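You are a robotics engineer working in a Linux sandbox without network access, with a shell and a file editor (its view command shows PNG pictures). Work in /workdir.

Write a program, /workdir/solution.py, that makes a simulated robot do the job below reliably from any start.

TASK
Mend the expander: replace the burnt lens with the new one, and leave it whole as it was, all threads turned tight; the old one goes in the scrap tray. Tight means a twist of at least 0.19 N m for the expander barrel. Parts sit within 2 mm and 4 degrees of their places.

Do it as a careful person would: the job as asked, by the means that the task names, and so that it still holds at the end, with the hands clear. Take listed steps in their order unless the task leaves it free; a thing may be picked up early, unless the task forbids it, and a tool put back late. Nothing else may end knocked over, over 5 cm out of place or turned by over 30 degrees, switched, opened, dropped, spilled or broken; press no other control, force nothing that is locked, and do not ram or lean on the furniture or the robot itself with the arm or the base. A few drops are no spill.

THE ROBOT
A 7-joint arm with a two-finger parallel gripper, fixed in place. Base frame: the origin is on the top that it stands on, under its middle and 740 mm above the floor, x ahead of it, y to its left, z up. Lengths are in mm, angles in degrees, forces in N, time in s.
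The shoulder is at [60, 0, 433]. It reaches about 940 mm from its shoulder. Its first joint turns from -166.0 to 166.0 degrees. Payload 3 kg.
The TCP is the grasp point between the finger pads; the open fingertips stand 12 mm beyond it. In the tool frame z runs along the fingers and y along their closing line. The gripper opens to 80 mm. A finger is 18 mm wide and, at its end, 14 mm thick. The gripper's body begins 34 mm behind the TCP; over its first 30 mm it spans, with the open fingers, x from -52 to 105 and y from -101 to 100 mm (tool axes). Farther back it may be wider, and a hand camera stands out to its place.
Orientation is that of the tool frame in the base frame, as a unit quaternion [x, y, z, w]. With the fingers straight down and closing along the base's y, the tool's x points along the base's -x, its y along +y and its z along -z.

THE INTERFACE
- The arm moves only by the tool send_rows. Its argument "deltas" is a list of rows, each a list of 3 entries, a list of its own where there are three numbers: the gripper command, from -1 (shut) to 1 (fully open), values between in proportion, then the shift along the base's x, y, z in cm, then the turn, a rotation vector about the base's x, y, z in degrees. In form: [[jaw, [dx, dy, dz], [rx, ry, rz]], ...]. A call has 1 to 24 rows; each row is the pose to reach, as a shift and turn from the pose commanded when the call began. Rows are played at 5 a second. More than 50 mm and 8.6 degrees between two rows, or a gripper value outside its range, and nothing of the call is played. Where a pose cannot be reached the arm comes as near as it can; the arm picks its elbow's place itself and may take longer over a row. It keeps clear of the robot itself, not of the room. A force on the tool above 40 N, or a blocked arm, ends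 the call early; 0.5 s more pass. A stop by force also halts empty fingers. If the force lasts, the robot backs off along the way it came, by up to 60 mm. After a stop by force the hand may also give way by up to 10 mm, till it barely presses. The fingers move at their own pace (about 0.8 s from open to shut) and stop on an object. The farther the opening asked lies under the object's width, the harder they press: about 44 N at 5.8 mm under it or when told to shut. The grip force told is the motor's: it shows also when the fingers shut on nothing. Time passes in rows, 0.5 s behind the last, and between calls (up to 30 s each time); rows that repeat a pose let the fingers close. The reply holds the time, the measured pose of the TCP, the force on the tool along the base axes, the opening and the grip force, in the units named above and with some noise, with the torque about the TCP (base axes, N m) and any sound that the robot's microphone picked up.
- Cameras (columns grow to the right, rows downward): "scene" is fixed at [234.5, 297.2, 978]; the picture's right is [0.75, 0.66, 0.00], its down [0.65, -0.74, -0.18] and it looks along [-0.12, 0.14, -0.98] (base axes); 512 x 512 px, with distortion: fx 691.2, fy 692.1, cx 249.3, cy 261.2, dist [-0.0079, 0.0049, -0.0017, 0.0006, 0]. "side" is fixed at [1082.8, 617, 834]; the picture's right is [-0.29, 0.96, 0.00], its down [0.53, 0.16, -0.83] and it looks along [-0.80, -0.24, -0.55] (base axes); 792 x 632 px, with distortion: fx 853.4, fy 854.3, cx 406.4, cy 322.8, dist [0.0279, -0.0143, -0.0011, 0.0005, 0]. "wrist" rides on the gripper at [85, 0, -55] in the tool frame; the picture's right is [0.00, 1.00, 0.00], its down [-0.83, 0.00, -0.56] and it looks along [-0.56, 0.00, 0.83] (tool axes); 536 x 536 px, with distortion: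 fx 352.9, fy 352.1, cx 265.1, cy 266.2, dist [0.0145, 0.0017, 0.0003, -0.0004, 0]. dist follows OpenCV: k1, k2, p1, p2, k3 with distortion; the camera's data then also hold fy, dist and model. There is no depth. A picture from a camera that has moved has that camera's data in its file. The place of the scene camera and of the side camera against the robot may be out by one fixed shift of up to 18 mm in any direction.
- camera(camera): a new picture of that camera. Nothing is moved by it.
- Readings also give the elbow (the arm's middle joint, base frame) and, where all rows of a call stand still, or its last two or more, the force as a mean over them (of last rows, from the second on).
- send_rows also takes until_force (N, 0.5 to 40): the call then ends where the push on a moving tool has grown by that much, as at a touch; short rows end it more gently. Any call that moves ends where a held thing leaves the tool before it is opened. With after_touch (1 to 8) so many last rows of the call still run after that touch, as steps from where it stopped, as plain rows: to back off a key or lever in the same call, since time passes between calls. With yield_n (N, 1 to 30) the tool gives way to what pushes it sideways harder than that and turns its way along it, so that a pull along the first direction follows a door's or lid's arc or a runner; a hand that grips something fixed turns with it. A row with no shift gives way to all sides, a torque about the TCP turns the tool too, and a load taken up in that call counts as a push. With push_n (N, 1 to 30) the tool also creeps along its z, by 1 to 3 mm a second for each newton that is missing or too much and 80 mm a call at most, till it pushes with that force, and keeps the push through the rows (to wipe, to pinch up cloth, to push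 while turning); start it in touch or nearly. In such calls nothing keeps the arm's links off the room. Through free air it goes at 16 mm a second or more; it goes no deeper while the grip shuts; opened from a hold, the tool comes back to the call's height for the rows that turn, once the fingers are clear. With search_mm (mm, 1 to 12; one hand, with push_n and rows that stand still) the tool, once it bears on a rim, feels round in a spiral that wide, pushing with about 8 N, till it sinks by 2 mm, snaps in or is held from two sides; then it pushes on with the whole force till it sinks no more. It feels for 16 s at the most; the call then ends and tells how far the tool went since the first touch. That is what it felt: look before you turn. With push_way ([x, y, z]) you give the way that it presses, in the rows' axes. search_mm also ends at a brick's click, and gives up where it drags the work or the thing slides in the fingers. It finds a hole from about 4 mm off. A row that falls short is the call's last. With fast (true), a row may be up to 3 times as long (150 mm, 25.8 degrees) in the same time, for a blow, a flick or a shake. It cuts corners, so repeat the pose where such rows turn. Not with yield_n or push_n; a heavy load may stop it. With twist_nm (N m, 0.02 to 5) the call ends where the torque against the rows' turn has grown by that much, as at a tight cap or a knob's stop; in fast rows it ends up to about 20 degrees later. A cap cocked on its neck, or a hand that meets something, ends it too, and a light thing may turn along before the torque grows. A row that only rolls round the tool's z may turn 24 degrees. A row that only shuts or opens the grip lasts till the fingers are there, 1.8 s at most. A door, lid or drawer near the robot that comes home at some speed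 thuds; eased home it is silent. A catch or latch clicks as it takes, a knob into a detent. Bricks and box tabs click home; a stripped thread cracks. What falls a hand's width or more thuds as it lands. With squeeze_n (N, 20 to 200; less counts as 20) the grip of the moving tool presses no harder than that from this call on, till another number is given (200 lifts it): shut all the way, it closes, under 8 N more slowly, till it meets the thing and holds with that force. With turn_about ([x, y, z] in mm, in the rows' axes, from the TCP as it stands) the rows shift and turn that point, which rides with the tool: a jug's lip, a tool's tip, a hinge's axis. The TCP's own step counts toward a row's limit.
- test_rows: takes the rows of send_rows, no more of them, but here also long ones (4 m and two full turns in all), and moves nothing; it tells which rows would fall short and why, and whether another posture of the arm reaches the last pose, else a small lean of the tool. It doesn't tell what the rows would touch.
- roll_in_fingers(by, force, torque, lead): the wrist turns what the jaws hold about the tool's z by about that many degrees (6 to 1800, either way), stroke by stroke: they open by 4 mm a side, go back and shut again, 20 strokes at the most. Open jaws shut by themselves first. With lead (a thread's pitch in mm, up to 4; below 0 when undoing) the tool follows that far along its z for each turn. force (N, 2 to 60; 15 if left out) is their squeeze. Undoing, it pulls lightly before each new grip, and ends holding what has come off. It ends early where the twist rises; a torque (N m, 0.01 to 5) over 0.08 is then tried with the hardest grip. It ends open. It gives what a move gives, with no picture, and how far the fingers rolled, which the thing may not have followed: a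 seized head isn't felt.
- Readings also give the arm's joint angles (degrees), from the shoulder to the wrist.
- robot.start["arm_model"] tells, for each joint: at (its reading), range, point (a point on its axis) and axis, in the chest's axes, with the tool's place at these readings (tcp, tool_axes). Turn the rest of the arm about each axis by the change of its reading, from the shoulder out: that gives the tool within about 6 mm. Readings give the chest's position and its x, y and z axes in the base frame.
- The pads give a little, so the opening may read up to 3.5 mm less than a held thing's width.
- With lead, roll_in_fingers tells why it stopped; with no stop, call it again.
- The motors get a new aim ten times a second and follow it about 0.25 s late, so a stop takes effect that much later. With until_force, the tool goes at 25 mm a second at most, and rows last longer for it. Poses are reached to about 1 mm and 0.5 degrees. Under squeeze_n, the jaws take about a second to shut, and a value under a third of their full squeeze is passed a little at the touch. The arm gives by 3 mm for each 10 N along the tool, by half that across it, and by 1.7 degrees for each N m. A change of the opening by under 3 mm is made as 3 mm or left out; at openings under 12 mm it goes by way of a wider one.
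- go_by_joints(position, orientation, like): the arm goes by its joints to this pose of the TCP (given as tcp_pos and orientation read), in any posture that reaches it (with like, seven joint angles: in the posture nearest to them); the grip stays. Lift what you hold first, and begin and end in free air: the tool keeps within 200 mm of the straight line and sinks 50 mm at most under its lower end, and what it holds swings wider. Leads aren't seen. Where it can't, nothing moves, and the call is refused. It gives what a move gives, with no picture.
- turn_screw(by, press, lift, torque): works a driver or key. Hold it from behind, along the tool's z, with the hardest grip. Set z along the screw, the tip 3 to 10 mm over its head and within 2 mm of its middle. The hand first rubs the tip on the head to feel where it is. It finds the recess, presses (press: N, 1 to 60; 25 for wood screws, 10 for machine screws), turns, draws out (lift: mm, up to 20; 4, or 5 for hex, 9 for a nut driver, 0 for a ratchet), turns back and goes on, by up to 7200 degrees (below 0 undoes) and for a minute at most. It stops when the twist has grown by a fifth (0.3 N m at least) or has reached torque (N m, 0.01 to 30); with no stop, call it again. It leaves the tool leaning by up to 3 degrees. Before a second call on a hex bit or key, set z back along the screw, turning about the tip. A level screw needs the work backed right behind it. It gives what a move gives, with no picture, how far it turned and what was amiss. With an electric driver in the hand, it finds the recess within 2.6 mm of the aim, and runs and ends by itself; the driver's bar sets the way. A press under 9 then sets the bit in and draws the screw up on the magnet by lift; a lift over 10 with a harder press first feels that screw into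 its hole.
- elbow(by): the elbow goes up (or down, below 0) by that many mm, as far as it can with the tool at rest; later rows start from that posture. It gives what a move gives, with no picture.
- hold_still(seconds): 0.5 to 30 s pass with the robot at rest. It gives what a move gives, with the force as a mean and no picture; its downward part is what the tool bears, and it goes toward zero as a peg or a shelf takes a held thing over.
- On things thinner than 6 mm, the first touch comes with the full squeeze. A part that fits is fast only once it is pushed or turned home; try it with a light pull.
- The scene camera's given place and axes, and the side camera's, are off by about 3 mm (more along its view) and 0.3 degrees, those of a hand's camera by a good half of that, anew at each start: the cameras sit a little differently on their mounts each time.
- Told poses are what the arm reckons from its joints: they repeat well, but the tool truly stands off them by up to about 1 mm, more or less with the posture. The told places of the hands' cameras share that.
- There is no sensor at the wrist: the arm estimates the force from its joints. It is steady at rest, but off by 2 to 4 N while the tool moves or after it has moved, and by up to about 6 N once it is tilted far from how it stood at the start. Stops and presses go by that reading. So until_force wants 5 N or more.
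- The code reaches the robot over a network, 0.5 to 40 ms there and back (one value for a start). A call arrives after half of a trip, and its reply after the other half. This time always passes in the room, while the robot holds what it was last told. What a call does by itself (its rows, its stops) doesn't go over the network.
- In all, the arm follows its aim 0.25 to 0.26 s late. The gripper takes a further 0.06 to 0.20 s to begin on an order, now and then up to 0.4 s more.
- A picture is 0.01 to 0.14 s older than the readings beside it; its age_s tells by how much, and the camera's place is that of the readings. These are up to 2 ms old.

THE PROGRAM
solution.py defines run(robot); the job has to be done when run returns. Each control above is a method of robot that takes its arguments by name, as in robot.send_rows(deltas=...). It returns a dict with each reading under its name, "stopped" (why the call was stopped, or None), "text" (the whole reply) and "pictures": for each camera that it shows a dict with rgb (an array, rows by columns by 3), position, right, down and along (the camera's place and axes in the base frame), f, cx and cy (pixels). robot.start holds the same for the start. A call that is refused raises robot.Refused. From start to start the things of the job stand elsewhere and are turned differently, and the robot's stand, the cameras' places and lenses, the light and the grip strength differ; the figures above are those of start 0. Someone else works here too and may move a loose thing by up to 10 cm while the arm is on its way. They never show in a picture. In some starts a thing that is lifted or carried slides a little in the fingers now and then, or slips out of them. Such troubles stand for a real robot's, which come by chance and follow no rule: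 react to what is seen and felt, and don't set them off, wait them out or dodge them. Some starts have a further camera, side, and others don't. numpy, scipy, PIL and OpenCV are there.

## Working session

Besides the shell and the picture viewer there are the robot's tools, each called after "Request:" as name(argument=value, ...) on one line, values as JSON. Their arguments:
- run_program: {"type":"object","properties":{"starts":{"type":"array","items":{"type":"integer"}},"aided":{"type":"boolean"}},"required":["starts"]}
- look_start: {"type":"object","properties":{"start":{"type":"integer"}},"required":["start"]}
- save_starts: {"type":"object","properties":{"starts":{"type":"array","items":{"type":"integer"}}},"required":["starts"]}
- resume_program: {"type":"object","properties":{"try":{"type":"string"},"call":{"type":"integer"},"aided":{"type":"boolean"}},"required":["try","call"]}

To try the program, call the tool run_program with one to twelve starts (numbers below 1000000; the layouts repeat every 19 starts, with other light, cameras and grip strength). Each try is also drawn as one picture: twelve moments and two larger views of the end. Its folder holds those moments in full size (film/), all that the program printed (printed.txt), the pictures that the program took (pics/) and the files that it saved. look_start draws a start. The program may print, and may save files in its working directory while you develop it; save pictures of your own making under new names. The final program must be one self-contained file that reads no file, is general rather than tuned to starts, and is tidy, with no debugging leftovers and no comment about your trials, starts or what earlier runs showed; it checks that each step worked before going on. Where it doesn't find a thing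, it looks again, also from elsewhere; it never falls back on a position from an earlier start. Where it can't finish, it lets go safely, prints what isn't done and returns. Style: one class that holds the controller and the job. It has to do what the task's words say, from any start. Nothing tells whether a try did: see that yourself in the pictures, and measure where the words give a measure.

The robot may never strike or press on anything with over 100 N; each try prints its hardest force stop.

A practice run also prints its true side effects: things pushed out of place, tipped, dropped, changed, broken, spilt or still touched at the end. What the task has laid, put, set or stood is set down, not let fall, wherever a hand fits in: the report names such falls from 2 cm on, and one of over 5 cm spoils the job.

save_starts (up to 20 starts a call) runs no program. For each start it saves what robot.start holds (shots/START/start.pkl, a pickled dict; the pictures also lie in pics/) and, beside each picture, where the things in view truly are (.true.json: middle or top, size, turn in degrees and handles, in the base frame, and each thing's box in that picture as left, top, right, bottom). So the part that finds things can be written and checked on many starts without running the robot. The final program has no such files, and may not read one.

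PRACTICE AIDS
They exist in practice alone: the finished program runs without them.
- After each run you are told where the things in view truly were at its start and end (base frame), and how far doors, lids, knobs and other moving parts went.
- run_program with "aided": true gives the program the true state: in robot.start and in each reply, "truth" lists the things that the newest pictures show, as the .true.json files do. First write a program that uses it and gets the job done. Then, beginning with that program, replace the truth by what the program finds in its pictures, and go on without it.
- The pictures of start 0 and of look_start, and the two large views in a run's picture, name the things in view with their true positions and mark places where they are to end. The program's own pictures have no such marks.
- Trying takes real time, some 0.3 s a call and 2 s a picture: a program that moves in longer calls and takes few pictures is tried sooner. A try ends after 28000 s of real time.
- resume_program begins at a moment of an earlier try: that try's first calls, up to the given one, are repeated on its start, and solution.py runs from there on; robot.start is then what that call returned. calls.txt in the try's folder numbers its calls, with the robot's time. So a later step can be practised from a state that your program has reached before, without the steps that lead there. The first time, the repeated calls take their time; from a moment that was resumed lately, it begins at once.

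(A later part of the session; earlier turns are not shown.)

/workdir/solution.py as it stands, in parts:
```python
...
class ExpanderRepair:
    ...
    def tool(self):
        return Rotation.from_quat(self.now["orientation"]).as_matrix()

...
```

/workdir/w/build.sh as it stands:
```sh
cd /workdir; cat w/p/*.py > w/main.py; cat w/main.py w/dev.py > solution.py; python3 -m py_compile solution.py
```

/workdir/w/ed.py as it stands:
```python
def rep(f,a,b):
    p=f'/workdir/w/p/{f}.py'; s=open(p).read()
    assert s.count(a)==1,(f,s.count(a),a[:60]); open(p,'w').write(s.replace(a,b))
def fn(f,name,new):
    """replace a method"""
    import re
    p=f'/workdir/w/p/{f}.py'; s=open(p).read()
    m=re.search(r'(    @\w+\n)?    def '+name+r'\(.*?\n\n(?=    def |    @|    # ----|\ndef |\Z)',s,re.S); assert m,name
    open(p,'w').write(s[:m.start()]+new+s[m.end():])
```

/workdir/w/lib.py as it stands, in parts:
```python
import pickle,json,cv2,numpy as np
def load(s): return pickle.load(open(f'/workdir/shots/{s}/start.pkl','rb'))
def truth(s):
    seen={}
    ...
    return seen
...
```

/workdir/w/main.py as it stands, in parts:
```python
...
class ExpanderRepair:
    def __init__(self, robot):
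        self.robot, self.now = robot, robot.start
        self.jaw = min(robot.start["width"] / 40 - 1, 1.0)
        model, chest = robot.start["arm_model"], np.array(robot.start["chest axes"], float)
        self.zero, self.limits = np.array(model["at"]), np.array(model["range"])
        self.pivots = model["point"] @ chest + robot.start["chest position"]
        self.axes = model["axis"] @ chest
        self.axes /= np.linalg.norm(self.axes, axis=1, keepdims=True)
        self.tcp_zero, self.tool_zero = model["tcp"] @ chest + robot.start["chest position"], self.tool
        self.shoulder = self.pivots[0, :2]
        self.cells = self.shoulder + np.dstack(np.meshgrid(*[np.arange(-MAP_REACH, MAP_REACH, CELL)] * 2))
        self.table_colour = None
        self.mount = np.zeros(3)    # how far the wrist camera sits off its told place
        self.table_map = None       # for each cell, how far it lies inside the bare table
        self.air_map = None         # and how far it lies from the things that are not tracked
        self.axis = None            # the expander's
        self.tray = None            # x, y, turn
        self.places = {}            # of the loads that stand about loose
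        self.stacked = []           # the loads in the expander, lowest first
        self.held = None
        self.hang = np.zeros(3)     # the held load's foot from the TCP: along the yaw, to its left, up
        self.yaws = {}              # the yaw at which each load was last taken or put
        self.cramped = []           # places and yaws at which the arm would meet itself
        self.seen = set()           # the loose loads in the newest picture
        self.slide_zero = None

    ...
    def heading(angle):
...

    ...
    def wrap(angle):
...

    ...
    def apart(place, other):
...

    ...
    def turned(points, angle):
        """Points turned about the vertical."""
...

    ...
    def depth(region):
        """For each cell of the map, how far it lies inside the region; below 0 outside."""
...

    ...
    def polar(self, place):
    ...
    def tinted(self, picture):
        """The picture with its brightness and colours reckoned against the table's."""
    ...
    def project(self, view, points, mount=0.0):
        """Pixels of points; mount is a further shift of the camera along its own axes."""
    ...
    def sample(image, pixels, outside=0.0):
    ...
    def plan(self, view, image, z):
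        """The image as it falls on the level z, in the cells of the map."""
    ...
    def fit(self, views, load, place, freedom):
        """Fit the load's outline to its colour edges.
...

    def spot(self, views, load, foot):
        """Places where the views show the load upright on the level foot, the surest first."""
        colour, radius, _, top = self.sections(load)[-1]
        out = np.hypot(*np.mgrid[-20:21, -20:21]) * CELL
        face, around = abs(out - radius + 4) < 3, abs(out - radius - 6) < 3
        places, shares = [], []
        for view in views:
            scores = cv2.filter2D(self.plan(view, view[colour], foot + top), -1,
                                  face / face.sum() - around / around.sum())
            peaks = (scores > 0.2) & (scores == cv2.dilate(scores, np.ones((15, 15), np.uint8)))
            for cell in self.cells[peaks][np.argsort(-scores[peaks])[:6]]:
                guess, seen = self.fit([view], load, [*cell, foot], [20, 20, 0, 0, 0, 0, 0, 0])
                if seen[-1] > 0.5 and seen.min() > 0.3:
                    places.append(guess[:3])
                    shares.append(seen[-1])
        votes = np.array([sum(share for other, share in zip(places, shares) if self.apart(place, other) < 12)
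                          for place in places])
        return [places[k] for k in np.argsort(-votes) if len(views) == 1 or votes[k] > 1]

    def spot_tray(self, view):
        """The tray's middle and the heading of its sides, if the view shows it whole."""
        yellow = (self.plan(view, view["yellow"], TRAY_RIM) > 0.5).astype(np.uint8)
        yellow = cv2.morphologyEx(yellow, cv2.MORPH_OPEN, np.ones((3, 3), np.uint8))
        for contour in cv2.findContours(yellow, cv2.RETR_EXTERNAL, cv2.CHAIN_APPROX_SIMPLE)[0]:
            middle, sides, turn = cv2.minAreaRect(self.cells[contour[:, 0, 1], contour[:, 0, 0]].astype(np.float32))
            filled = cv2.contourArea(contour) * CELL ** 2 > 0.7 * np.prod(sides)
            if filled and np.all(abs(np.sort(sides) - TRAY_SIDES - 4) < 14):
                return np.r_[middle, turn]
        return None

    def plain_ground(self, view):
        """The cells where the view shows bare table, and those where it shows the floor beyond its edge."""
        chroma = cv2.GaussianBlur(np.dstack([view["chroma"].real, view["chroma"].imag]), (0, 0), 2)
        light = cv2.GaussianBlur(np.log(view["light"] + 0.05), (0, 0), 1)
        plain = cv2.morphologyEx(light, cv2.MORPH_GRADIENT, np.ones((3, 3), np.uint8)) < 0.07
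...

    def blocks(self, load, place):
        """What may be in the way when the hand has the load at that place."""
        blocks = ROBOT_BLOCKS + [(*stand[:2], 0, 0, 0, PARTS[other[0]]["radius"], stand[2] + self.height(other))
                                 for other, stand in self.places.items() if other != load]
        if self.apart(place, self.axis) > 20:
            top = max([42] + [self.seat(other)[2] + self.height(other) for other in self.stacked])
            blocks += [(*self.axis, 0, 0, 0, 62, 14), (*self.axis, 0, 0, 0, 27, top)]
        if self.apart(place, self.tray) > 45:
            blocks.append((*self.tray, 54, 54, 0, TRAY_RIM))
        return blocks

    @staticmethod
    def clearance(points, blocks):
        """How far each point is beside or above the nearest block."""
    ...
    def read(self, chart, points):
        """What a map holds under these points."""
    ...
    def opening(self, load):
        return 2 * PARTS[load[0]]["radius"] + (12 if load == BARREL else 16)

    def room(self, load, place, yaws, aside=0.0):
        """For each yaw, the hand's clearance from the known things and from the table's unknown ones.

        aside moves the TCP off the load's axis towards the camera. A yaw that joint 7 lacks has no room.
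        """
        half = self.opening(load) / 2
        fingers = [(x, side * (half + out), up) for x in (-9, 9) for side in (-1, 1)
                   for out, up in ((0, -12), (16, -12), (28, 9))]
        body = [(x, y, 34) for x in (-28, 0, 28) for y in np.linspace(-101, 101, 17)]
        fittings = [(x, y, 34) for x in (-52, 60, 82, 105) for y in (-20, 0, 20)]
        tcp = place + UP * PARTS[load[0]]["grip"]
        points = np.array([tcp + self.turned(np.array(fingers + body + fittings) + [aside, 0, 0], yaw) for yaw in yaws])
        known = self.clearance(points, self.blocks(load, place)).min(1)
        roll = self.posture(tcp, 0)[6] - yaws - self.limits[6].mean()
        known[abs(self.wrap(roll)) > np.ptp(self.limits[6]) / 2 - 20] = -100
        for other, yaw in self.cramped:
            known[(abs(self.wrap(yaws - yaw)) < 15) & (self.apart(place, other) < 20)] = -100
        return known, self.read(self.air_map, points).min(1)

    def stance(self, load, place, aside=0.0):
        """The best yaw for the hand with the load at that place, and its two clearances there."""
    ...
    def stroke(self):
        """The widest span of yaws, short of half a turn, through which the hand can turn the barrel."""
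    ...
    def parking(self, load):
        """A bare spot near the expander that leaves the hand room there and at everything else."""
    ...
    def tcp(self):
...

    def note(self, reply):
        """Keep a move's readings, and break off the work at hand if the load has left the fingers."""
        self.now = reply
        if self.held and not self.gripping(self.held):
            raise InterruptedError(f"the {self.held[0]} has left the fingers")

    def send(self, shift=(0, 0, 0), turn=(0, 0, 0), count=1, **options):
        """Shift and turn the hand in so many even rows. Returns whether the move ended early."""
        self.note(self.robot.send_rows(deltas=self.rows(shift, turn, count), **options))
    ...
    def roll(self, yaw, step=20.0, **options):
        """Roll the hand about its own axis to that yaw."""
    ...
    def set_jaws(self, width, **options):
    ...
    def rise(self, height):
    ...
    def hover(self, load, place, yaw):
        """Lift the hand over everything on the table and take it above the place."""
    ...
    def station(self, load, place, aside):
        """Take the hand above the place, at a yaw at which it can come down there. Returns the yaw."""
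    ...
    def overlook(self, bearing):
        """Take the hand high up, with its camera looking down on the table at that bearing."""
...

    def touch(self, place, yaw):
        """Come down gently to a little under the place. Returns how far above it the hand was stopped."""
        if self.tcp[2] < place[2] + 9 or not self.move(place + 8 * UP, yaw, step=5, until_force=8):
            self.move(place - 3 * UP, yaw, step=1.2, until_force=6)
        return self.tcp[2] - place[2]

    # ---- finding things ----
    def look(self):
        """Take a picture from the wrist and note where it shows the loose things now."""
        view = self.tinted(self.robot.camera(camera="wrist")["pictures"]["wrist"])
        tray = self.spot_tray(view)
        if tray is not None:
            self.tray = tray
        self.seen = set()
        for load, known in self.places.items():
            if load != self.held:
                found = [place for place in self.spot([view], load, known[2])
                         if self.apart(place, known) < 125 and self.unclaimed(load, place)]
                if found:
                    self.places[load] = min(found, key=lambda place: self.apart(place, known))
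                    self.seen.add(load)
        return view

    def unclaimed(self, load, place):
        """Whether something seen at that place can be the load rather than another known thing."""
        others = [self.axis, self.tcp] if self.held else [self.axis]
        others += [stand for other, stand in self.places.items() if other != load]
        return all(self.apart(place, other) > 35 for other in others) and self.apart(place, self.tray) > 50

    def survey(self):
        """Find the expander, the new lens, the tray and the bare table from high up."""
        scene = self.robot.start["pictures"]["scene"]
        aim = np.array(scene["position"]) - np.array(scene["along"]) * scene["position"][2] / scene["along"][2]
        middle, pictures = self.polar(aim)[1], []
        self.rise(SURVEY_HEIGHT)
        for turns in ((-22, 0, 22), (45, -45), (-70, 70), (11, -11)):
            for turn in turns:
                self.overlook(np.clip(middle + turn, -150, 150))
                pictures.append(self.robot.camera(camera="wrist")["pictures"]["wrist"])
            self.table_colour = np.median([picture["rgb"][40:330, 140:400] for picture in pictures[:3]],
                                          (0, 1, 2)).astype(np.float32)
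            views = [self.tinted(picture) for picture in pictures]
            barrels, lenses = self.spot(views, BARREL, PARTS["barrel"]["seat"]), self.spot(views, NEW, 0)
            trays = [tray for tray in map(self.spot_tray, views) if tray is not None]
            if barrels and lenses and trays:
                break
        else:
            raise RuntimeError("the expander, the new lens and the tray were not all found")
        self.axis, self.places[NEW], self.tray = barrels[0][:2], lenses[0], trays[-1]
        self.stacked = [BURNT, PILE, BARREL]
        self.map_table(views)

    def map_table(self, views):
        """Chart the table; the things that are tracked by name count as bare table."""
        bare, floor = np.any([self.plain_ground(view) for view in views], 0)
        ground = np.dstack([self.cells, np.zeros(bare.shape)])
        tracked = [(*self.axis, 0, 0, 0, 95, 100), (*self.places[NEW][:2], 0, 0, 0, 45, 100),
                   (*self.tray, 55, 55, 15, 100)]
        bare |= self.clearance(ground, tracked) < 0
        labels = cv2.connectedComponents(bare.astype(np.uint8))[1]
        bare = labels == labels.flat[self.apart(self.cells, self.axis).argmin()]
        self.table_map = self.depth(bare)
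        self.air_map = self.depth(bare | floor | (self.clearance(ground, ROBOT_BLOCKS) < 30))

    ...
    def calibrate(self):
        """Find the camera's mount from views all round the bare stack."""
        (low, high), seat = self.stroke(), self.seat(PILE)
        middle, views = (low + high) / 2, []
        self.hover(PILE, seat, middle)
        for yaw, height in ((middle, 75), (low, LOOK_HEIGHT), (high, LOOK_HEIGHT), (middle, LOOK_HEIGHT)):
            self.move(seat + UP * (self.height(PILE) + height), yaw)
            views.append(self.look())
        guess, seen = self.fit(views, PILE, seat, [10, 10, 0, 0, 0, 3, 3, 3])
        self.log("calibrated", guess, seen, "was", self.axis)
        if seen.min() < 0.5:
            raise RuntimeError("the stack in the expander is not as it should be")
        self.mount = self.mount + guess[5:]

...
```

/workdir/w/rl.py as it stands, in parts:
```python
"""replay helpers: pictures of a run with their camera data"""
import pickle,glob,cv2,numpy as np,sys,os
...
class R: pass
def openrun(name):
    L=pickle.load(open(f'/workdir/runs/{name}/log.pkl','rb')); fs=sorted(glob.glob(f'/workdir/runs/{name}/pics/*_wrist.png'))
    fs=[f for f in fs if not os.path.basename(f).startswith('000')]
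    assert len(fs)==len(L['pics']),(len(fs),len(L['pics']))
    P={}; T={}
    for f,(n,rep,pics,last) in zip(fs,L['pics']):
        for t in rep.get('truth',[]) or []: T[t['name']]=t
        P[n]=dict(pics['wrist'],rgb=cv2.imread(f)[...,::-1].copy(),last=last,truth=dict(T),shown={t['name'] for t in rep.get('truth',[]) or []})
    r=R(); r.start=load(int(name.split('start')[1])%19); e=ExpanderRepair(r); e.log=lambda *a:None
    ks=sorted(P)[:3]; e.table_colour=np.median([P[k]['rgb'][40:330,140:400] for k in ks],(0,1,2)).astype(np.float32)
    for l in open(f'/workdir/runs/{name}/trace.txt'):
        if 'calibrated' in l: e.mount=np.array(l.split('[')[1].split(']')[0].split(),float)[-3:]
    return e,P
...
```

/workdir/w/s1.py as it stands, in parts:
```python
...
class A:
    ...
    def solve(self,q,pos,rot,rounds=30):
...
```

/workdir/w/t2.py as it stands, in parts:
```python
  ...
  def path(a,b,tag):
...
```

```bash
cd /workdir/w; cp -r p p_old1; cat > p/0head.py <<'E'
"""Replace the burnt lens of the beam expander and screw its barrel tight again.

Lengths are in mm and angles in degrees. A load is a tuple of parts that stand on one another,
lowest first; its place is the middle of its foot. The hand's yaw is the heading of its camera side.
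An InterruptedError is a mishap, after which the robot takes stock and goes on; other errors end the job.
"""
import cv2
import numpy as np
from scipy.spatial.transform import Rotation

# seat: height of the foot in the expander; grip: height of the TCP over the foot;
# band: a colour that runs round the part, and the height of its lower edge over the foot
PARTS = {
    "burnt lens": dict(colour="red", radius=21, height=18, seat=37, grip=18.7, band=("red", 5)),
    "new lens": dict(colour="red", radius=21, height=18, seat=37, grip=18.7, band=("red", 5)),
    "spacer": dict(colour="green", radius=21, height=29, seat=50, grip=26, band=("green", 5)),
    "output lens": dict(colour="blue", radius=21, height=18, seat=74, grip=18.7, band=("blue", 5)),
    "pressure ring": dict(colour="gold", radius=21, height=15, seat=87, grip=18.7, band=("gold", 5)),
    "barrel": dict(colour="black", radius=27, height=77.5, seat=30, grip=57.5, band=("yellow", 14.5)),
}
BURNT, NEW, BARREL = ("burnt lens",), ("new lens",), ("barrel",)
PILE = ("spacer", "output lens", "pressure ring")
WHOLE = NEW + PILE + BARREL
LOADS = [BURNT, NEW, BARREL] + [PILE[low:high] for low in range(3) for high in range(low + 1, 4)]
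SPIGOT = 5
THREAD_TURN, PITCH = 1440, 1
TRAY_SIDES, TRAY_RIM, TRAY_FLOOR = (100, 110), 25, 4
# hue, and the saturations at which the likeness begins and is full, with the table as white
COLOURS = {"red": (-10, 0.1, 0.5), "green": (148, 0.1, 0.35), "blue": (-130, 0.4, 0.75),
           "gold": (41, 0.15, 0.5), "yellow": (52, 0.15, 0.4)}
# blocks (x, y, turn, half length, half width, rounding, top): the robot's mounting plate and its column
ROBOT_BLOCKS = [(-20, 40, 0, 170, 170, 0, 100), (60, 0, 0, 0, 0, 95, 500)]
# rough joint angles for a hand straight ahead with yaw 0, within CLOSE_REACH of the shoulder and beyond
CLOSE_POSTURE, FAR_POSTURE = (10, 25, -20, 155, -148, 0, -40), (0, 10, 0, 150, 0, 20, -180)
CLOSE_REACH = 330
TRAVEL_HEIGHT, LOOK_HEIGHT, SURVEY_HEIGHT = 135, 30, 400
FINGERTIP, SQUEEZE = 12, 40
CELL, MAP_REACH = 2.0, 700
UP = np.array([0.0, 0.0, 1.0])


class ExpanderRepair:
    def __init__(self, robot):
        self.robot, self.now = robot, robot.start
        self.jaw = min(robot.start["width"] / 40 - 1, 1.0)
        model, chest = robot.start["arm_model"], np.array(robot.start["chest axes"], float)
        self.zero, self.limits = np.array(model["at"]), np.array(model["range"])
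        self.pivots = model["point"] @ chest + robot.start["chest position"]
        self.axes = model["axis"] @ chest
        self.axes /= np.linalg.norm(self.axes, axis=1, keepdims=True)
        self.tcp_zero, self.tool_zero = model["tcp"] @ chest + robot.start["chest position"], self.tool
        self.shoulder = self.pivots[0, :2]
        self.cells = self.shoulder + np.dstack(np.meshgrid(*[np.arange(-MAP_REACH, MAP_REACH, CELL)] * 2))
        self.table_colour = None
        self.mount = np.zeros(3)    # how far the wrist camera sits off its told place
        self.table_map = None       # for each cell, how far it lies inside the bare table
        self.air_map = None         # and how far it lies from the things that are not tracked
        self.axis = None            # the expander's
        self.tray = None            # x, y, turn
        self.places = {}            # of the loads that stand about loose
        self.seen = set()           # those of them that the newest picture shows
        self.moved = False          # whether it shows something away from where it was
        self.stacked = BURNT + PILE + BARREL    # the parts in the expander
        self.wound = THREAD_TURN    # how far the barrel is screwed on
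        self.tight = False          # whether it has been tightened again
        self.held = None
        self.hang = np.zeros(3)     # the held load's foot from the TCP: along the yaw, to its left, up
        self.yaws = {}              # the yaw at which each load was last taken or put
        self.cramped = []           # places and yaws at which the arm would meet itself

E
cat > e.py <<'E'
from ed import *
fn('2see','fit','''    def fit(self, views, load, place, mount_play=0.0):
        """Fit the outline of the load, standing near that place, to its colour edges.

        Returns its place, the share of its top part's outline that was seen, and the shift of the
        camera's mount, which is fitted along if it is given some play.
        """
        ways, rim = self.heading(np.arange(0, 360, 5)), np.c_[self.heading(np.arange(0, 360, 3)), np.zeros(120)]
        sections, first = self.sections(load), np.r_[place, 0, 0, 0]

        def outline(guess):
            return np.array([[self.project(
                view, guess[:3] + np.vstack([radius * rim + low * UP, radius * rim + high * UP]), guess[3:])
                for _, radius, low, high in sections] for view in views])

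        def extents(guess):
            return (outline(guess) @ ways.T).max(2).ravel()

        play = np.array([20, 20, 0] + [mount_play] * 3)
        guess, free = first.copy(), np.flatnonzero(play)
        stiffness = np.diag(1.0 / np.square(play[free]))
        for reach in (14, 7, 4, 4):
            points = outline(guess)
            outermost = (points @ ways.T).argmax(2)
            shown = outermost < len(rim)
            shown[:, -1] = True
            steps = np.arange(-reach - 1.5, reach + 1.6, 0.5)
            lines = np.take_along_axis(points, outermost[..., None], 2)[..., None, :] + ways[:, None] * steps[:, None]
            profiles = np.array([[self.sample(view[section[0]], line, np.nan)
                                  for section, line in zip(sections, across)] for view, across in zip(views, lines)])
            falls = np.nan_to_num(profiles[..., :-6] - profiles[..., 6:]).reshape(-1, len(steps) - 6)
            peak = np.maximum(falls - 0.7 * falls.max(1, keepdims=True), 0)
            peak *= abs(steps[3:-3] - steps[3:-3][falls.argmax(1), None]) < 2.5
            edges = extents(guess) + peak @ steps[3:-3] / (peak.sum(1) + 1e-9)
            sharp = np.clip(falls.max(1) / 0.1 - 1, 0, 1) * shown.ravel()
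            for _ in range(3):
                misses = edges - extents(guess)
                slopes = np.array([(extents(guess + 0.1 * np.eye(6)[k]) - edges + misses) / 0.1 for k in free])
                weighted = slopes * sharp / (1 + (3 * misses / reach) ** 2)
                guess[free] += np.linalg.solve(weighted @ slopes.T + stiffness,
                                               weighted @ misses - stiffness @ (guess - first)[free])
        tolerance = 1 + 0.013 * np.ptp(points[:, -1, :, 0], axis=1).mean()
        hits = (sharp * (abs(edges - extents(guess)) < tolerance)).reshape(shown.shape)
        return guess[:3], hits[:, -1].mean(), guess[3:]

''')
fn('2see','spot','''    def spot(self, views, load, foot):
        """Where the views show the load upright on the level foot: (votes, place), the surest first."""
        colour, radius, _, top = self.sections(load)[-1]
        out = np.hypot(*np.mgrid[-20:21, -20:21]) * CELL
        face, around = abs(out - radius + 4) < 3, abs(out - radius - 6) < 3
        finds = []
        for view in views:
            scores = cv2.filter2D(self.plan(view, view[colour], foot + top), -1,
                                  face / face.sum() - around / around.sum())
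            peaks = (scores > 0.2) & (scores == cv2.dilate(scores, np.ones((15, 15), np.uint8)))
            for cell in self.cells[peaks][np.argsort(-scores[peaks])[:6]]:
                place, share, _ = self.fit([view], load, [*cell, foot])
                if share > 0.55:
                    finds.append((share, place))
        finds = [(sum(share * max(1 - (self.apart(place, other) / 20) ** 2, 0) for share, other in finds), place)
                 for _, place in finds]
        return sorted((find for find in finds if len(views) == 1 or find[0] > 1), key=lambda find: -find[0])

    def scorched(self, view, place):
        """How brown, rather than blue, the glass of a lens at that place is in its middle."""
        glass = place + np.dstack([*np.mgrid[-5:6, -5:6], np.full((11, 11), 12)])
        return np.median(self.sample(view["chroma"].real, self.project(view, glass)))

    def slide(self, view, part, place, most):
        """How far under that place the view shows the part's foot, if it shows the part within most of it."""
        colour, edge = PARTS[part]["band"]
        facing = np.degrees(np.arctan2(*(view["position"] - place)[1::-1]))
        arc = np.c_[PARTS[part]["radius"] * self.heading(facing + np.arange(-35, 36, 5)), np.full(15, edge)]
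        slides = np.arange(-8, max(most, 0) + 3, 0.25)
        profile = self.sample(view[colour], self.project(view, place + arc - UP * slides[:, None, None])).mean(1)
        steps = np.correlate(profile, np.r_[np.ones(12), 0, -np.ones(12)] / 12) - 0.005 * abs(slides[12:-12])
        return slides[12:-12][steps.argmax()] if steps.max() > 0.2 else None

''')
fn('4room','blocks','''    def blocks(self, load, place):
        """What may be in the way when the hand has the load at that place."""
        blocks = ROBOT_BLOCKS + [(*stand[:2], 0, 0, 0, PARTS[other[0]]["radius"], stand[2] + self.height(other))
                                 for other, stand in self.places.items() if other != load]
        if self.apart(place, self.axis) > 20:
            top = max([42] + [self.seat((part,))[2] + PARTS[part]["height"] for part in self.stacked])
            blocks += [(*self.axis, 0, 0, 0, 62, 14), (*self.axis, 0, 0, 0, 27, top)]
        if self.in_tray(place):
            return blocks + [(*(self.tray[:2] + 69 * self.heading(turn)), turn, 20, 90, 0, TRAY_RIM)
                             for turn in self.tray[2] + np.arange(0, 360, 90)]
        return blocks + [(*self.tray, 54, 54, 0, TRAY_RIM)]

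''')
rep('4room',"((0, -12), (16, -12), (28, 9))","((0, -FINGERTIP), (16, -FINGERTIP), (23, 0), (28, 9))")
rep('4room',"""        return 2 * PARTS[load[0]]["radius"] + (12 if load == BARREL else 16)""","""        return 2 * PARTS[load[0]]["radius"] + 12""")
fn('5move','note','''    def note(self, reply):
        """Keep a move's readings, and break off the work at hand if the load has left the fingers."""
        self.now = reply
        if self.held and reply["width"] < 8:
            load, self.held = self.held, None
            raise InterruptedError(f"the {load[0]} has slipped out of the fingers")

''')
fn('5move','touch','''    def touch(self, place, yaw):
        """Come down gently to a little under the place, or till something is met."""
        if self.tcp[2] < place[2] + 12 or not self.move(place + 11 * UP, yaw, step=5, until_force=8):
            self.move(place - 3.5 * UP, yaw, step=1.2, until_force=6)

''')
E
python3 e.py
cat > p/6find.py <<'E'
    # ---- keeping track of things ----

    def seat(self, load):
        unwound = PITCH * np.clip(THREAD_TURN - self.wound, 0, THREAD_TURN) / 360 if load == BARREL else 0
        return np.r_[self.axis, PARTS[load[0]]["seat"] + unwound]

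    def in_tray(self, place):
        return self.apart(place, self.tray) < 50

    def grounded(self, place):
        """That place on the table, or on the tray's floor."""
        return np.r_[place[:2], TRAY_FLOOR * self.in_tray(place)]

    def missing(self):
        return set(PARTS).difference(self.stacked, self.held or (), *self.places)

    def unclaimed(self, load, place):
        """Whether something seen at that place can be the load rather than another known thing."""
        others = [self.axis] + [stand for other, stand in self.places.items() if other != load]
        return all(self.apart(place, other) > 35 for other in others) and self.read(self.table_map, place) > -25

    def look(self):
        """Take a picture from the wrist and note where it shows the loose things now."""
        view = self.tinted(self.robot.camera(camera="wrist")["pictures"]["wrist"])
        self.seen, self.moved = set(), False
        tray = self.spot_tray(view)
        if tray is not None and self.apart(tray, self.tray) < 150:
            self.moved, self.tray = self.apart(tray, self.tray) > 12, tray
        for load, known in self.places.items():
            found = [place for _, place in self.spot([view], load, known[2])
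                     if self.apart(place, known) < 125 and self.unclaimed(load, place)]
            if found:
                self.places[load] = self.grounded(min(found, key=lambda place: self.apart(place, known)))
                self.seen.add(load)
                self.moved |= self.apart(self.places[load], known) > 12
        return view

    def sweep(self):
        """Yield a growing list of views from high up, spreading out from where the scene camera looks."""
        scene = self.robot.start["pictures"]["scene"]
        aim = np.array(scene["position"]) - np.array(scene["along"]) * scene["position"][2] / scene["along"][2]
        pictures = []
        if self.tcp[2] < 2 * TRAVEL_HEIGHT:
            self.rise(TRAVEL_HEIGHT)
            self.overlook(self.polar(self.tcp)[1])
        self.rise(SURVEY_HEIGHT)
        for turns in ((-22, 0, 22), (45, -45), (-70, 70), (11, -11)):
            for turn in turns:
                self.overlook(np.clip(self.polar(aim)[1] + turn, -150, 150))
                pictures.append(self.robot.camera(camera="wrist")["pictures"]["wrist"])
            if self.table_colour is None:
                middles = [picture["rgb"][40:330, 140:400] for picture in pictures]
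                self.table_colour = np.median(middles, (0, 1, 2)).astype(np.float32)
            yield [self.tinted(picture) for picture in pictures]

    def survey(self):
        """Find the expander, the new lens, the tray and the bare table."""
        for views in self.sweep():
            barrels, lenses = self.spot(views, BARREL, PARTS["barrel"]["seat"]), self.spot(views, NEW, 0)
            trays = [tray for tray in map(self.spot_tray, views) if tray is not None]
            if barrels and lenses and trays:
                self.axis, self.places[NEW], self.tray = barrels[0][1][:2], lenses[0][1], trays[-1]
                self.map_table(views)
                return
        raise RuntimeError("the expander, the new lens and the tray were not all found")

    def map_table(self, views):
        """Chart the table; the things that are tracked by name count as bare table."""
        bare, floor = np.any([self.plain_ground(view) for view in views], 0)
        ground = np.dstack([self.cells, np.zeros(bare.shape)])
        tracked = [(*self.axis, 0, 0, 0, 95, 100), (*self.places[NEW][:2], 0, 0, 0, 45, 100),
                   (*self.tray, 55, 55, 15, 100)]
        bare |= self.clearance(ground, tracked) < 0
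        labels = cv2.connectedComponents(bare.astype(np.uint8))[1]
        bare = labels == labels.flat[self.apart(self.cells, self.axis).argmin()]
        self.table_map = self.depth(bare)
        self.air_map = self.depth(bare | floor | (self.clearance(ground, ROBOT_BLOCKS) < 30))

    def identify(self, views):
        """Enter the missing parts that the views show standing on the table, alone or piled."""
        finds = [(votes, load, place) for load in LOADS if set(load) <= self.missing()
                 for votes, place in self.spot(views, load, 0)]
        for _, load, place in sorted(finds, key=lambda find: -find[0]):
            if set(load) <= self.missing() and self.unclaimed(load, place):
                self.places[load] = self.grounded(place)
                self.log("identified", load, place)

    def seated(self, view, part):
        """Whether the view shows the part in its seat with nothing on top of it."""
        place, share, _ = self.fit([view], (part,), self.seat((part,)))
        self.log("seated", part, place[:2] - self.axis, share)
        return share > 0.55 and self.apart(place, self.axis) < 3

    def take_stock(self):
        """After a mishap: free the hand, see what is in the expander and search for the rest."""
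        if not self.held:
            self.release()
        self.rise(TRAVEL_HEIGHT)
        self.identify([self.look()])
        if self.held:
            self.park()
        self.hover(BARREL, self.seat(BARREL), np.mean(self.stroke()))
        view, loose = self.look(), sum(self.places, ())
        order = (NEW if BURNT in self.places or NEW[0] in self.stacked else BURNT) + PILE + BARREL
        order = order[:min([len(order)] + [order.index(part) for part in loose if part in order])]
        while order and not self.seated(view, order[-1]):
            order = order[:-1]
        self.stacked = order
        self.identify([view])
        if self.missing():
            for views in self.sweep():
                self.identify(views)
                if not self.missing():
                    break
        self.log("stock", self.stacked, self.places)
        if self.missing() & set(WHOLE):
            raise RuntimeError("not found standing upright: " + ", ".join(sorted(self.missing())))

    def calibrate(self):
        """Find the camera's mount from views all round the bare stack."""
        (low, high), seat = self.stroke(), self.seat(PILE)
        middle, views = (low + high) / 2, []
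        self.hover(PILE, seat, middle)
        for yaw, height in ((middle, 75), (low, LOOK_HEIGHT), (middle, LOOK_HEIGHT), (high, LOOK_HEIGHT)):
            self.move(seat + UP * (self.height(PILE) + height), yaw)
            views.append(self.look())
        place, share, mount = self.fit(views, PILE, seat, mount_play=3)
        self.log("calibrated", place[:2] - self.axis, share, mount)
        if share < 0.4:
            raise InterruptedError("the stack in the expander is not as it should be")
        self.mount = mount

E
cat > p/7job.py <<'E'
    # ---- handling ----

    def grip(self, load):
        """Shut the fingers. Returns whether they have the load between them."""
        self.set_jaws(0, squeeze_n=SQUEEZE)
        return -4 < self.now["width"] - 2 * PARTS[load[0]]["radius"] < 1.5

    def release(self):
        self.held = None
        if self.jaw == -1:
            self.set_jaws(np.clip(self.now["width"] + 12, 50, 80))

    def take(self, load, hang):
        self.held, self.hang = load, hang
        self.places.pop(load, None)
        self.stacked = tuple(part for part in self.stacked if part not in load)

    def check_hold(self):
        """See which parts of the load are still in the fingers, and how far they have slid."""
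        view, load = self.look(), self.held
        for lost, part in enumerate(load):
            hang = self.hang + UP * (PARTS[part]["seat"] - PARTS[load[0]]["seat"])
            slide = self.slide(view, part, self.tcp + self.turned(hang, self.yaw),
                               hang[2] + PARTS[part]["height"] + FINGERTIP)
            self.log("hold", part, slide, hang)
            if slide is not None:
                self.held, self.hang = load[lost:], hang - UP * slide * (slide > 1.5)
                if lost:
                    raise InterruptedError(f"the {load[0]} has slipped out of the fingers")
                return

    def pick(self, load):
        """Look at a load from above and from close by, and take hold of it."""
        # where the robot's plate leaves little room at the expander, the hand keeps away from it
        aside = 0 if self.stance(load, self.seat(load))[1] > 8 else 5
        self.set_jaws(self.opening(load))
        for _ in range(4):
            place = self.places.get(load, self.seat(load))
            yaw = self.station(load, place, aside)
            self.look()
            if self.moved:
                continue
            if load in self.places and load not in self.seen:
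                break
            place = self.places.get(load, place)
            self.move(place + UP * (self.height(load) + LOOK_HEIGHT), yaw, until_force=10)
            found, share, _ = self.fit([self.look()], load, place)
            self.log("inspect", load[0], place, found - place, share)
            if share < 0.45 or self.moved:
                continue
            place = found if load in self.places else place
            grip = place + self.turned(np.array([aside, 0, PARTS[load[0]]["grip"]]), yaw)
            if self.move(grip + 5 * UP, yaw, step=5, until_force=8) or self.move(grip, yaw, step=2, until_force=8):
                continue
            if self.grip(load):
                self.yaws[load] = yaw
                self.take(load, self.turned(place - self.tcp, -yaw) * [1, 0, 1])
                return
            self.set_jaws(self.opening(load))
        self.places.pop(load, None)
        raise InterruptedError(f"the {load[0]} could not be taken where it was")

    def carry(self, target):
        """Take the held load above the place that target() gives. Returns that place and the yaw."""
        for _ in range(4):
            place = target()
            yaw = self.yaws[self.held] = self.station(self.held, place, -self.hang[0])
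            self.check_hold()
            if not self.moved:
                break
        return place, yaw

    def gap(self, place):
        """How far the held load's foot is above that place."""
        return self.tcp[2] + self.hang[2] - place[2]

    def lower(self, place, yaw):
        """Bring the held load's foot down on that place, or till it meets something."""
        self.touch(place - self.turned(self.hang, yaw), yaw)
        if self.gap(place) > 1.5:
            self.check_hold()
        self.log("lowered", self.held[0], place, self.gap(place))

    def set_down(self, target):
        """Stand the held load at the place that target() gives, and see that it stands."""
        load = self.held
        for _ in range(3):
            place, yaw = self.carry(target)
            place = self.grounded(self.tray if self.in_tray(place) else place)
            self.lower(place, yaw)
            if self.gap(place) < 8:
                break
            self.table_map[self.apart(self.cells, place) < 30] = 0
        self.release()
        self.places[load] = place
        self.rise(TRAVEL_HEIGHT)
        self.look()
        if load not in self.seen:
            del self.places[load]
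            raise InterruptedError(f"the {load[0]} does not stand where it was put")

    def park(self):
        self.set_down(lambda: self.parking(self.held))

    def insert(self):
        """Set the held load into the expander, working it past the rims that stop it short."""
        load = self.held
        seat, yaw = self.carry(lambda: self.seat(load))
        over_ring = [self.seat(PILE) + UP * (self.height(PILE) - SPIGOT)] if load == BARREL else []
        for place in over_ring + [seat]:
            self.lower(place, yaw)
            if self.gap(place) > 1.5:
                self.send(count=8, push_n=10)
                self.log("pressed", self.gap(place))
            if self.gap(place) > 2.5:
                self.send(count=4, push_n=10, search_mm=3)
                self.log("searched", self.gap(place))
            if self.gap(place) > 2.5:
                raise InterruptedError(f"the {load[0]} did not go in")
        self.release()
        self.stacked += load
        self.move(seat + UP * (self.height(load) + LOOK_HEIGHT), yaw)
        if not self.seated(self.look(), load[-1]):
            raise InterruptedError(f"the {load[-1]} does not sit in its place")

    # ---- the barrel's thread ----

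    def straddle(self):
        """Bring the open fingers down round the barrel. Returns the yaws between which they can turn it."""
        low, high = self.stroke()
        middle = (low + high) / 2
        self.set_jaws(self.opening(BARREL))
        self.hover(BARREL, self.seat(BARREL), middle)
        if self.wound == THREAD_TURN:
            self.axis = self.fit([self.look()], BARREL, self.seat(BARREL))[0][:2]
            self.log("barrel", self.axis, low, high)
        if self.move(self.seat(BARREL) + UP * PARTS["barrel"]["grip"], middle, step=5, until_force=8):
            raise InterruptedError("the hand met something over the barrel")
        return low, high

    def turn_barrel(self, first, last, **options):
        """Grip the barrel anew at the first yaw and turn it to the last. Returns whether that ended early."""
        self.release()
        self.roll(first)
        self.move(self.seat(BARREL) + UP * PARTS["barrel"]["grip"], first)
        if not self.grip(BARREL):
            raise InterruptedError("the barrel could not be gripped")
        if self.wound == 0:
            self.send(-1.5 * UP)
        self.stroke_start = self.tcp, self.yaw
        stopped = self.roll(last, **options)
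        self.wound -= self.wrap(self.yaw - self.stroke_start[1])
        return stopped

    def unscrew(self):
        """Undo the barrel stroke by stroke till it follows a light pull."""
        low, high = self.straddle()
        centres = []
        while self.wound > -THREAD_TURN:
            self.turn_barrel(low, high)
            if self.wound > 200:
                # the hand, shut on the barrel, has gone round the expander's true axis
                start, yaw = self.stroke_start
                spin = np.exp(1j * np.radians(self.yaw - yaw))
                centres.append((complex(*self.tcp[:2]) - spin * complex(*start[:2])) / (1 - spin))
                centre = np.mean(centres[len(centres) // 2:])
                self.axis = np.array([centre.real, centre.imag])
                continue
            start = self.tcp
            stopped = self.send(7 * UP, count=5, until_force=9)
            self.log("pull", self.wound, self.tcp[2] - start[2], stopped, self.axis)
            if not stopped and self.tcp[2] - start[2] > 4:
                self.wound = 0
                self.take(BARREL, UP * (self.seat(BARREL)[2] - start[2]))
                return
        raise RuntimeError("the barrel did not come off")

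    def tighten(self):
        """Screw the barrel on till it stands a firm twist, and see that it has gone all the way."""
        low, high = self.straddle()
        while not self.tight:
            twist = 0.5
            if self.turn_barrel(high, low, step=15, twist_nm=twist):
                start = self.yaw
                self.tight = self.roll(start - 20, step=1.5, twist_nm=twist)
                self.wound += self.wrap(start - self.yaw)
                self.log("final", self.wound, self.wrap(self.yaw - start), self.now["wrist_torque"], self.tight)
            if self.wound > 2 * THREAD_TURN:
                raise RuntimeError("the barrel did not get tight")
        self.release()
        if self.wound < THREAD_TURN - 90:
            self.tight = False
            self.unscrew()
            raise InterruptedError("the barrel jammed before it was home")
        self.rise(TRAVEL_HEIGHT)
        if not self.seated(self.look(), "barrel"):
            raise InterruptedError("the barrel does not sit in its place")
        self.overlook(self.polar(self.axis)[1])
        self.look()

    # ---- the job ----

    def scrapped(self):
        return BURNT in self.places and self.in_tray(self.places[BURNT])

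    def step(self):
        """Do the next thing that the job needs. Returns False when there is none."""
        opening = self.stacked[:1] == BURNT
        if opening and self.stacked[-1:] == BARREL:
            self.unscrew()
            self.park()
        elif opening and not self.mount.any():
            self.calibrate()
        elif opening and self.stacked[1:]:
            self.pick(self.stacked[1:])
            self.park()
        elif opening or BURNT in self.places and not self.scrapped():
            self.pick(BURNT)
            self.set_down(lambda: self.grounded(self.tray))
        elif self.stacked != WHOLE:
            self.pick(next(load for load in self.places if load[0] == WHOLE[len(self.stacked)]))
            self.insert()
        elif not self.tight:
            self.tighten()
        else:
            return False
        return True

    def mend(self):
        self.survey()
        for mishaps in range(12):
            try:
                if mishaps:
                    self.take_stock()
                while self.step():
                    pass
                return
            except InterruptedError as mishap:
                print(f"Taking stock: {mishap}.")
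                self.log("MISHAP", mishap)
        raise RuntimeError("there were too many mishaps")

    def withdraw(self):
        """Set down what is held, if that can be done, and lift the open hand clear."""
        for move in (lambda: self.held and self.park(), self.release, lambda: self.rise(TRAVEL_HEIGHT + 30)):
            try:
                move()
            except Exception as error:
                print(f"While withdrawing: {error}.")

    def run(self):
        try:
            self.mend()
        except Exception as error:
            print(f"Stopped: {error}.")
            self.log(traceback.format_exc())
            self.withdraw()
        goals = {"the burnt lens is not in the scrap tray": self.scrapped(),
                 "the new lens is not fitted": self.stacked[:1] == NEW,
                 "the expander is not whole": self.stacked[1:] == WHOLE[1:],
                 "the barrel has not been tightened": self.tight}
        undone = [goal for goal, reached in goals.items() if not reached]
        print("Not done: " + "; ".join(undone) + "." if undone else "The expander is mended.")


def run(robot):
    ExpanderRepair(robot).run()
E
sh build.sh
cat > t5.py <<'E'
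exec(open('/workdir/w/rl.py').read())
NM={'barrel':'expander barrel','spacer':'spacer tube'}
import collections
S=collections.defaultdict(list); G=collections.defaultdict(list)
for name in sorted(glob.glob('/workdir/runs/02[013]_start*')):
    name=os.path.basename(name)
    try: e,P=openrun(name)
    except Exception as x: continue
    if len(P)<5: continue
    for n in sorted(P):
        p=P[n]; v=e.tinted(p); T={k:p['truth'].get(NM.get(k,k)) for k in PARTS}; tcp=np.array(p['last']['tcp_pos']); w=p['last']['width']
        for part,t in T.items():
            if t is None or NM.get(part,part) not in p['shown']: continue
            foot=np.r_[t['centre'][:2],t['centre'][2]-PARTS[part]['height']/2]
            covered=any(o is not None and k!=part and e.apart(o['centre'],foot)<8 and (o['centre'][2]>t['centre'][2] or k=='barrel') and abs(o['centre'][2]-t['centre'][2])<45 for k,o in T.items()) and part!='barrel'
            inhand=p['last']['finger_force']>10 and e.apart(tcp,foot)<10
            if inhand: continue
            px=e.project(v,foot+UP*PARTS[part]['height']); 
            if not (50<px[0]<486 and 50<px[1]<400): continue
            kind='far' if tcp[2]>300 else 'aim' if e.apart(tcp,foot)<12 else 'side'
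            if kind=='aim': kind='close' if tcp[2]-foot[2]-PARTS[part]['height']<40 else 'hover'
            pl,sh,_=e.fit([v],(part,),foot)
            S[(PARTS[part]['colour'],kind,covered)].append((sh,e.apart(pl,foot),name[9:],n))
            if PARTS[part]['colour']=='red' and not covered and sh>0.55: G[(part,kind)].append(e.scorched(v,pl))
for k in sorted(S):
    a=sorted(S[k]); sh=np.array([x[0] for x in a]); d=np.array([x[1] for x in a])
    print(k,len(a),'share',np.percentile(sh,[0,10,50,90,100]),'err',np.percentile(d,[50,100]),a[-1][2:] if k[2] else a[0][2:])
for k in sorted(G): print(k,len(G[k]),np.percentile(G[k],[0,10,50,90,100]))
E
python3 t5.py
```

```text
('black', 'close', False) 16 share [0.63 0.67 0.87 0.97 0.99] err [1.1  2.11] ('5', 12)
('black', 'far', False) 30 share [0.25 0.66 0.76 0.95 1.  ] err [ 2.44 11.62] ('0', 7)
('black', 'hover', False) 5 share [0.87 0.88 0.95 0.97 0.97] err [1.68 2.5 ] ('0', 166)
('black', 'side', False) 3 share [0.65 0.66 0.71 0.88 0.92] err [1.61 2.1 ] ('9', 73)
('blue', 'close', True) 35 share [0.26 0.29 0.36 0.43 0.43] err [0.96 1.84] ('15', 107)
('blue', 'far', True) 30 share [0. 0. 0. 0. 0.] err [0. 0.] ('9', 7)
('blue', 'hover', True) 91 share [0.   0.   0.35 0.4  0.43] err [0.57 1.87] ('15', 109)
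('blue', 'side', True) 1 share [0.39 0.39 0.39 0.39 0.39] err [2.1 2.1] ('15', 147)
('gold', 'close', False) 78 share [0.79 0.84 1.   1.   1.  ] err [0.85 2.14] ('5', 193)
('gold', 'close', True) 11 share [0.15 0.15 0.17 0.18 0.19] err [7.68 8.34] ('12', 11)
('gold', 'far', True) 30 share [0.   0.   0.15 0.21 0.21] err [ 5.42 10.25] ('5', 3)
('gold', 'hover', False) 37 share [0.84 0.96 1.   1.   1.  ] err [1.02 1.97] ('7', 153)
('gold', 'side', False) 1 share [0.56 0.56 0.56 0.56 0.56] err [1.08 1.08] ('15', 147)
('green', 'close', True) 7 share [0.38 0.38 0.4  0.43 0.43] err [0.21 0.3 ] ('12', 106)
('green', 'hover', True) 115 share [0.11 0.27 0.31 0.43 0.43] err [0.8  5.31] ('15', 107)
('green', 'side', True) 5 share [0.31 0.31 0.33 0.41 0.43] err [1.73 3.45] ('15', 98)
('red', 'close', False) 28 share [0.99 0.99 1.   1.   1.  ] err [0.73 1.51] ('4', 128)
('red', 'close', True) 8 share [0.43 0.43 0.43 0.43 0.43] err [1.03 1.12] ('12', 129)
('red', 'far', False) 29 share [1. 1. 1. 1. 1.] err [2.17 5.43] ('1', 3)
('red', 'hover', False) 14 share [0.78 0.9  0.97 1.   1.  ] err [0.75 1.69] ('2', 128)
('red', 'hover', True) 60 share [0.3  0.32 0.4  0.43 0.44] err [1.07 2.27] ('4', 79)
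('red', 'side', False) 60 share [0.   0.5  0.92 1.   1.  ] err [1.88 4.02] ('2', 60)
('red', 'side', True) 7 share [0.25 0.29 0.34 0.46 0.46] err [1.27 2.63] ('4', 66)
('burnt lens', 'close') 10 [-0.05 -0.02  0.04  0.08  0.1 ]
('burnt lens', 'hover') 2 [0.11 0.11 0.11 0.11 0.11]
('burnt lens', 'side') 9 [0.05 0.06 0.06 0.14 0.14]
('new lens', 'close') 18 [-0.34 -0.33 -0.31 -0.29 -0.29]
('new lens', 'far') 29 [-0.35 -0.34 -0.32 -0.23 -0.16]
('new lens', 'hover') 12 [-0.35 -0.34 -0.32 -0.32 -0.31]
('new lens', 'side') 44 [-0.35 -0.33 -0.32 -0.3  -0.13]
```

```bash
cd /workdir/w; cat > e.py <<'E'
from ed import *
fn('2see','scorched','''    def glass_fits(self, view, load, place):
        """False for the wrong one of the red lenses: the burnt glass is brown in its middle, the new one blue."""
        glass = place + np.dstack([*np.mgrid[-5:6, -5:6], np.full((11, 11), 12)])
        brown = np.median(self.sample(view["chroma"].real, self.project(view, glass)))
        return not (load == NEW and brown > -0.06 or load == BURNT and brown < -0.2)

''')
rep('2see',"if share > 0.55:","if share > 0.55 and self.glass_fits(view, load, place):")
E
python3 e.py; sh build.sh; cat > t1.py <<'E'
exec(open('/workdir/w/rl.py').read())
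fs=sorted(glob.glob('/workdir/runs/01[456]_start*/log.pkl'),key=lambda f:int(f.split('start')[1].split('/')[0]))
for f in fs:
    n=int(f.split('start')[1].split('/')[0]); L=pickle.load(open(f,'rb')); T={}
    for r in L:
        for t in r.get('truth',[]): T[t['name']]=t
    r=R(); r.start=load(n%19); e=ExpanderRepair(r); e.log=lambda *a:None
    ps=[r['pictures']['wrist'] for r in L[:3]]
    e.table_colour=np.median([p['rgb'][40:330,140:400] for p in ps],(0,1,2)).astype(np.float32)
    vs=[e.tinted(p) for p in ps]; e.sweep=lambda:[vs]; out=[]
    for ld,ft,nm in ((BARREL,30,'expander barrel'),(NEW,0,'new lens')):
        F=e.spot(vs,ld,ft); ds=[e.apart(p,T[nm]['centre']) for _,p in F]
        out.append('%.1f e%.1f false %s'%(F[0][0],ds[0],[round(v,1) for (v,_),d in zip(F,ds) if d>15]) if F else 'NONE')
    e.survey(); e.stacked=(); e.places={}; e.identify(vs)
    print(n,*out,'tray %.1f'%e.apart(e.tray,T['scrap tray']['centre']),list(e.places),sep=' | ')
E
python3 t1.py
```

```text
0 | 1.7 e0.5 false [] | 3.0 e0.9 false [] | tray 2.8 | [('new lens',)]
1 | 2.1 e2.4 false [] | 3.0 e2.7 false [] | tray 2.2 | [('new lens',)]
2 | 2.1 e2.5 false [] | 2.0 e4.1 false [] | tray 4.9 | [('new lens',)]
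3 | 2.1 e2.1 false [] | 3.0 e3.9 false [] | tray 3.0 | [('new lens',)]
4 | 2.4 e1.2 false [] | 3.0 e1.2 false [] | tray 1.9 | [('new lens',)]
5 | 2.3 e2.7 false [] | 2.7 e1.1 false [] | tray 1.0 | [('new lens',)]
6 | 2.4 e3.6 false [] | 3.0 e2.8 false [] | tray 4.5 | [('new lens',)]
7 | 2.3 e2.4 false [] | 3.0 e1.2 false [] | tray 0.3 | [('new lens',)]
8 | 2.3 e1.3 false [] | 3.0 e1.6 false [] | tray 4.4 | [('new lens',)]
9 | 1.6 e2.3 false [] | 3.0 e3.2 false [] | tray 5.1 | [('new lens',)]
10 | 1.4 e1.3 false [] | 3.0 e2.2 false [] | tray 4.3 | [('new lens',)]
11 | 2.0 e0.5 false [] | 3.0 e0.6 false [] | tray 2.4 | [('new lens',)]
12 | 2.5 e2.8 false [] | 3.0 e3.3 false [] | tray 4.1 | [('new lens',)]
13 | 2.3 e1.7 false [] | 3.0 e0.6 false [] | tray 1.0 | [('new lens',)]
14 | 2.5 e3.3 false [] | 3.0 e2.7 false [] | tray 3.1 | [('new lens',)]
15 | 2.2 e1.5 false [] | 3.0 e2.1 false [] | tray 4.3 | [('new lens',)]
16 | 2.4 e4.0 false [] | 3.0 e4.3 false [] | tray 4.3 | [('new lens',)]
17 | 2.1 e2.8 false [] | 2.8 e2.1 false [] | tray 1.8 | [('new lens',)]
18 | 1.6 e1.0 false [] | 3.0 e1.2 false [] | tray 1.1 | [('new lens',)]
19 | 1.4 e2.0 false [] | 3.0 e3.4 false [] | tray 7.5 | [('new lens',)]
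21 | 2.1 e3.5 false [] | 2.7 e1.8 false [] | tray 2.0 | [('new lens',)]
24 | 1.5 e1.5 false [] | 3.0 e1.3 false [] | tray 7.1 | [('new lens',)]
34 | 2.2 e2.5 false [] | 3.0 e2.8 false [] | tray 1.6 | [('new lens',)]
```

```bash
cd /workdir; sh w/build.sh; cat >> solution.py <<'E'
def _run(robot):
    e = ExpanderRepair(robot); e.survey(); low, high = e.straddle()
    def tw(th, step, ang=20):
        y = e.yaw; s = e.roll(y - ang, step=step, twist_nm=th); return '%s%.1f(%.2f)' % ('S' if s else '-', e.wrap(y - e.yaw), e.now['wrist_torque'][2])
    e.roll(high); print('free', e.now['finger_force'], [tw(th, 1.5) for th in (0.15, 0.2, 0.25, 0.3, 0.15, 0.2, 0.25, 0.3)])
    for th in (0.15, 0.2, 0.3):
        e.roll(high); print('free fast', th, tw(th, 15, high - low))
    e.roll(high); e.grip(BARREL); y = e.yaw; out = []
    for k in range(14):
        e.send(turn=2 * e.tool[:, 2]); out.append('%.1f:%.2f' % (e.wrap(y - e.yaw), e.now['wrist_torque'][2]))
    print(e.now['finger_force'], *out)
    for th in (0.3, 0.4, 0.5, 0.6, 0.3, 0.4, 0.5, 0.6):
        e.release(); e.roll(high - 30 * th); e.grip(BARREL); print(th, tw(th, 1.5), tw(th, 1.5), tw(th, 15, 90), end=' | ')
    e.release(); e.rise(150)
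E
```

```text
(no output)
```

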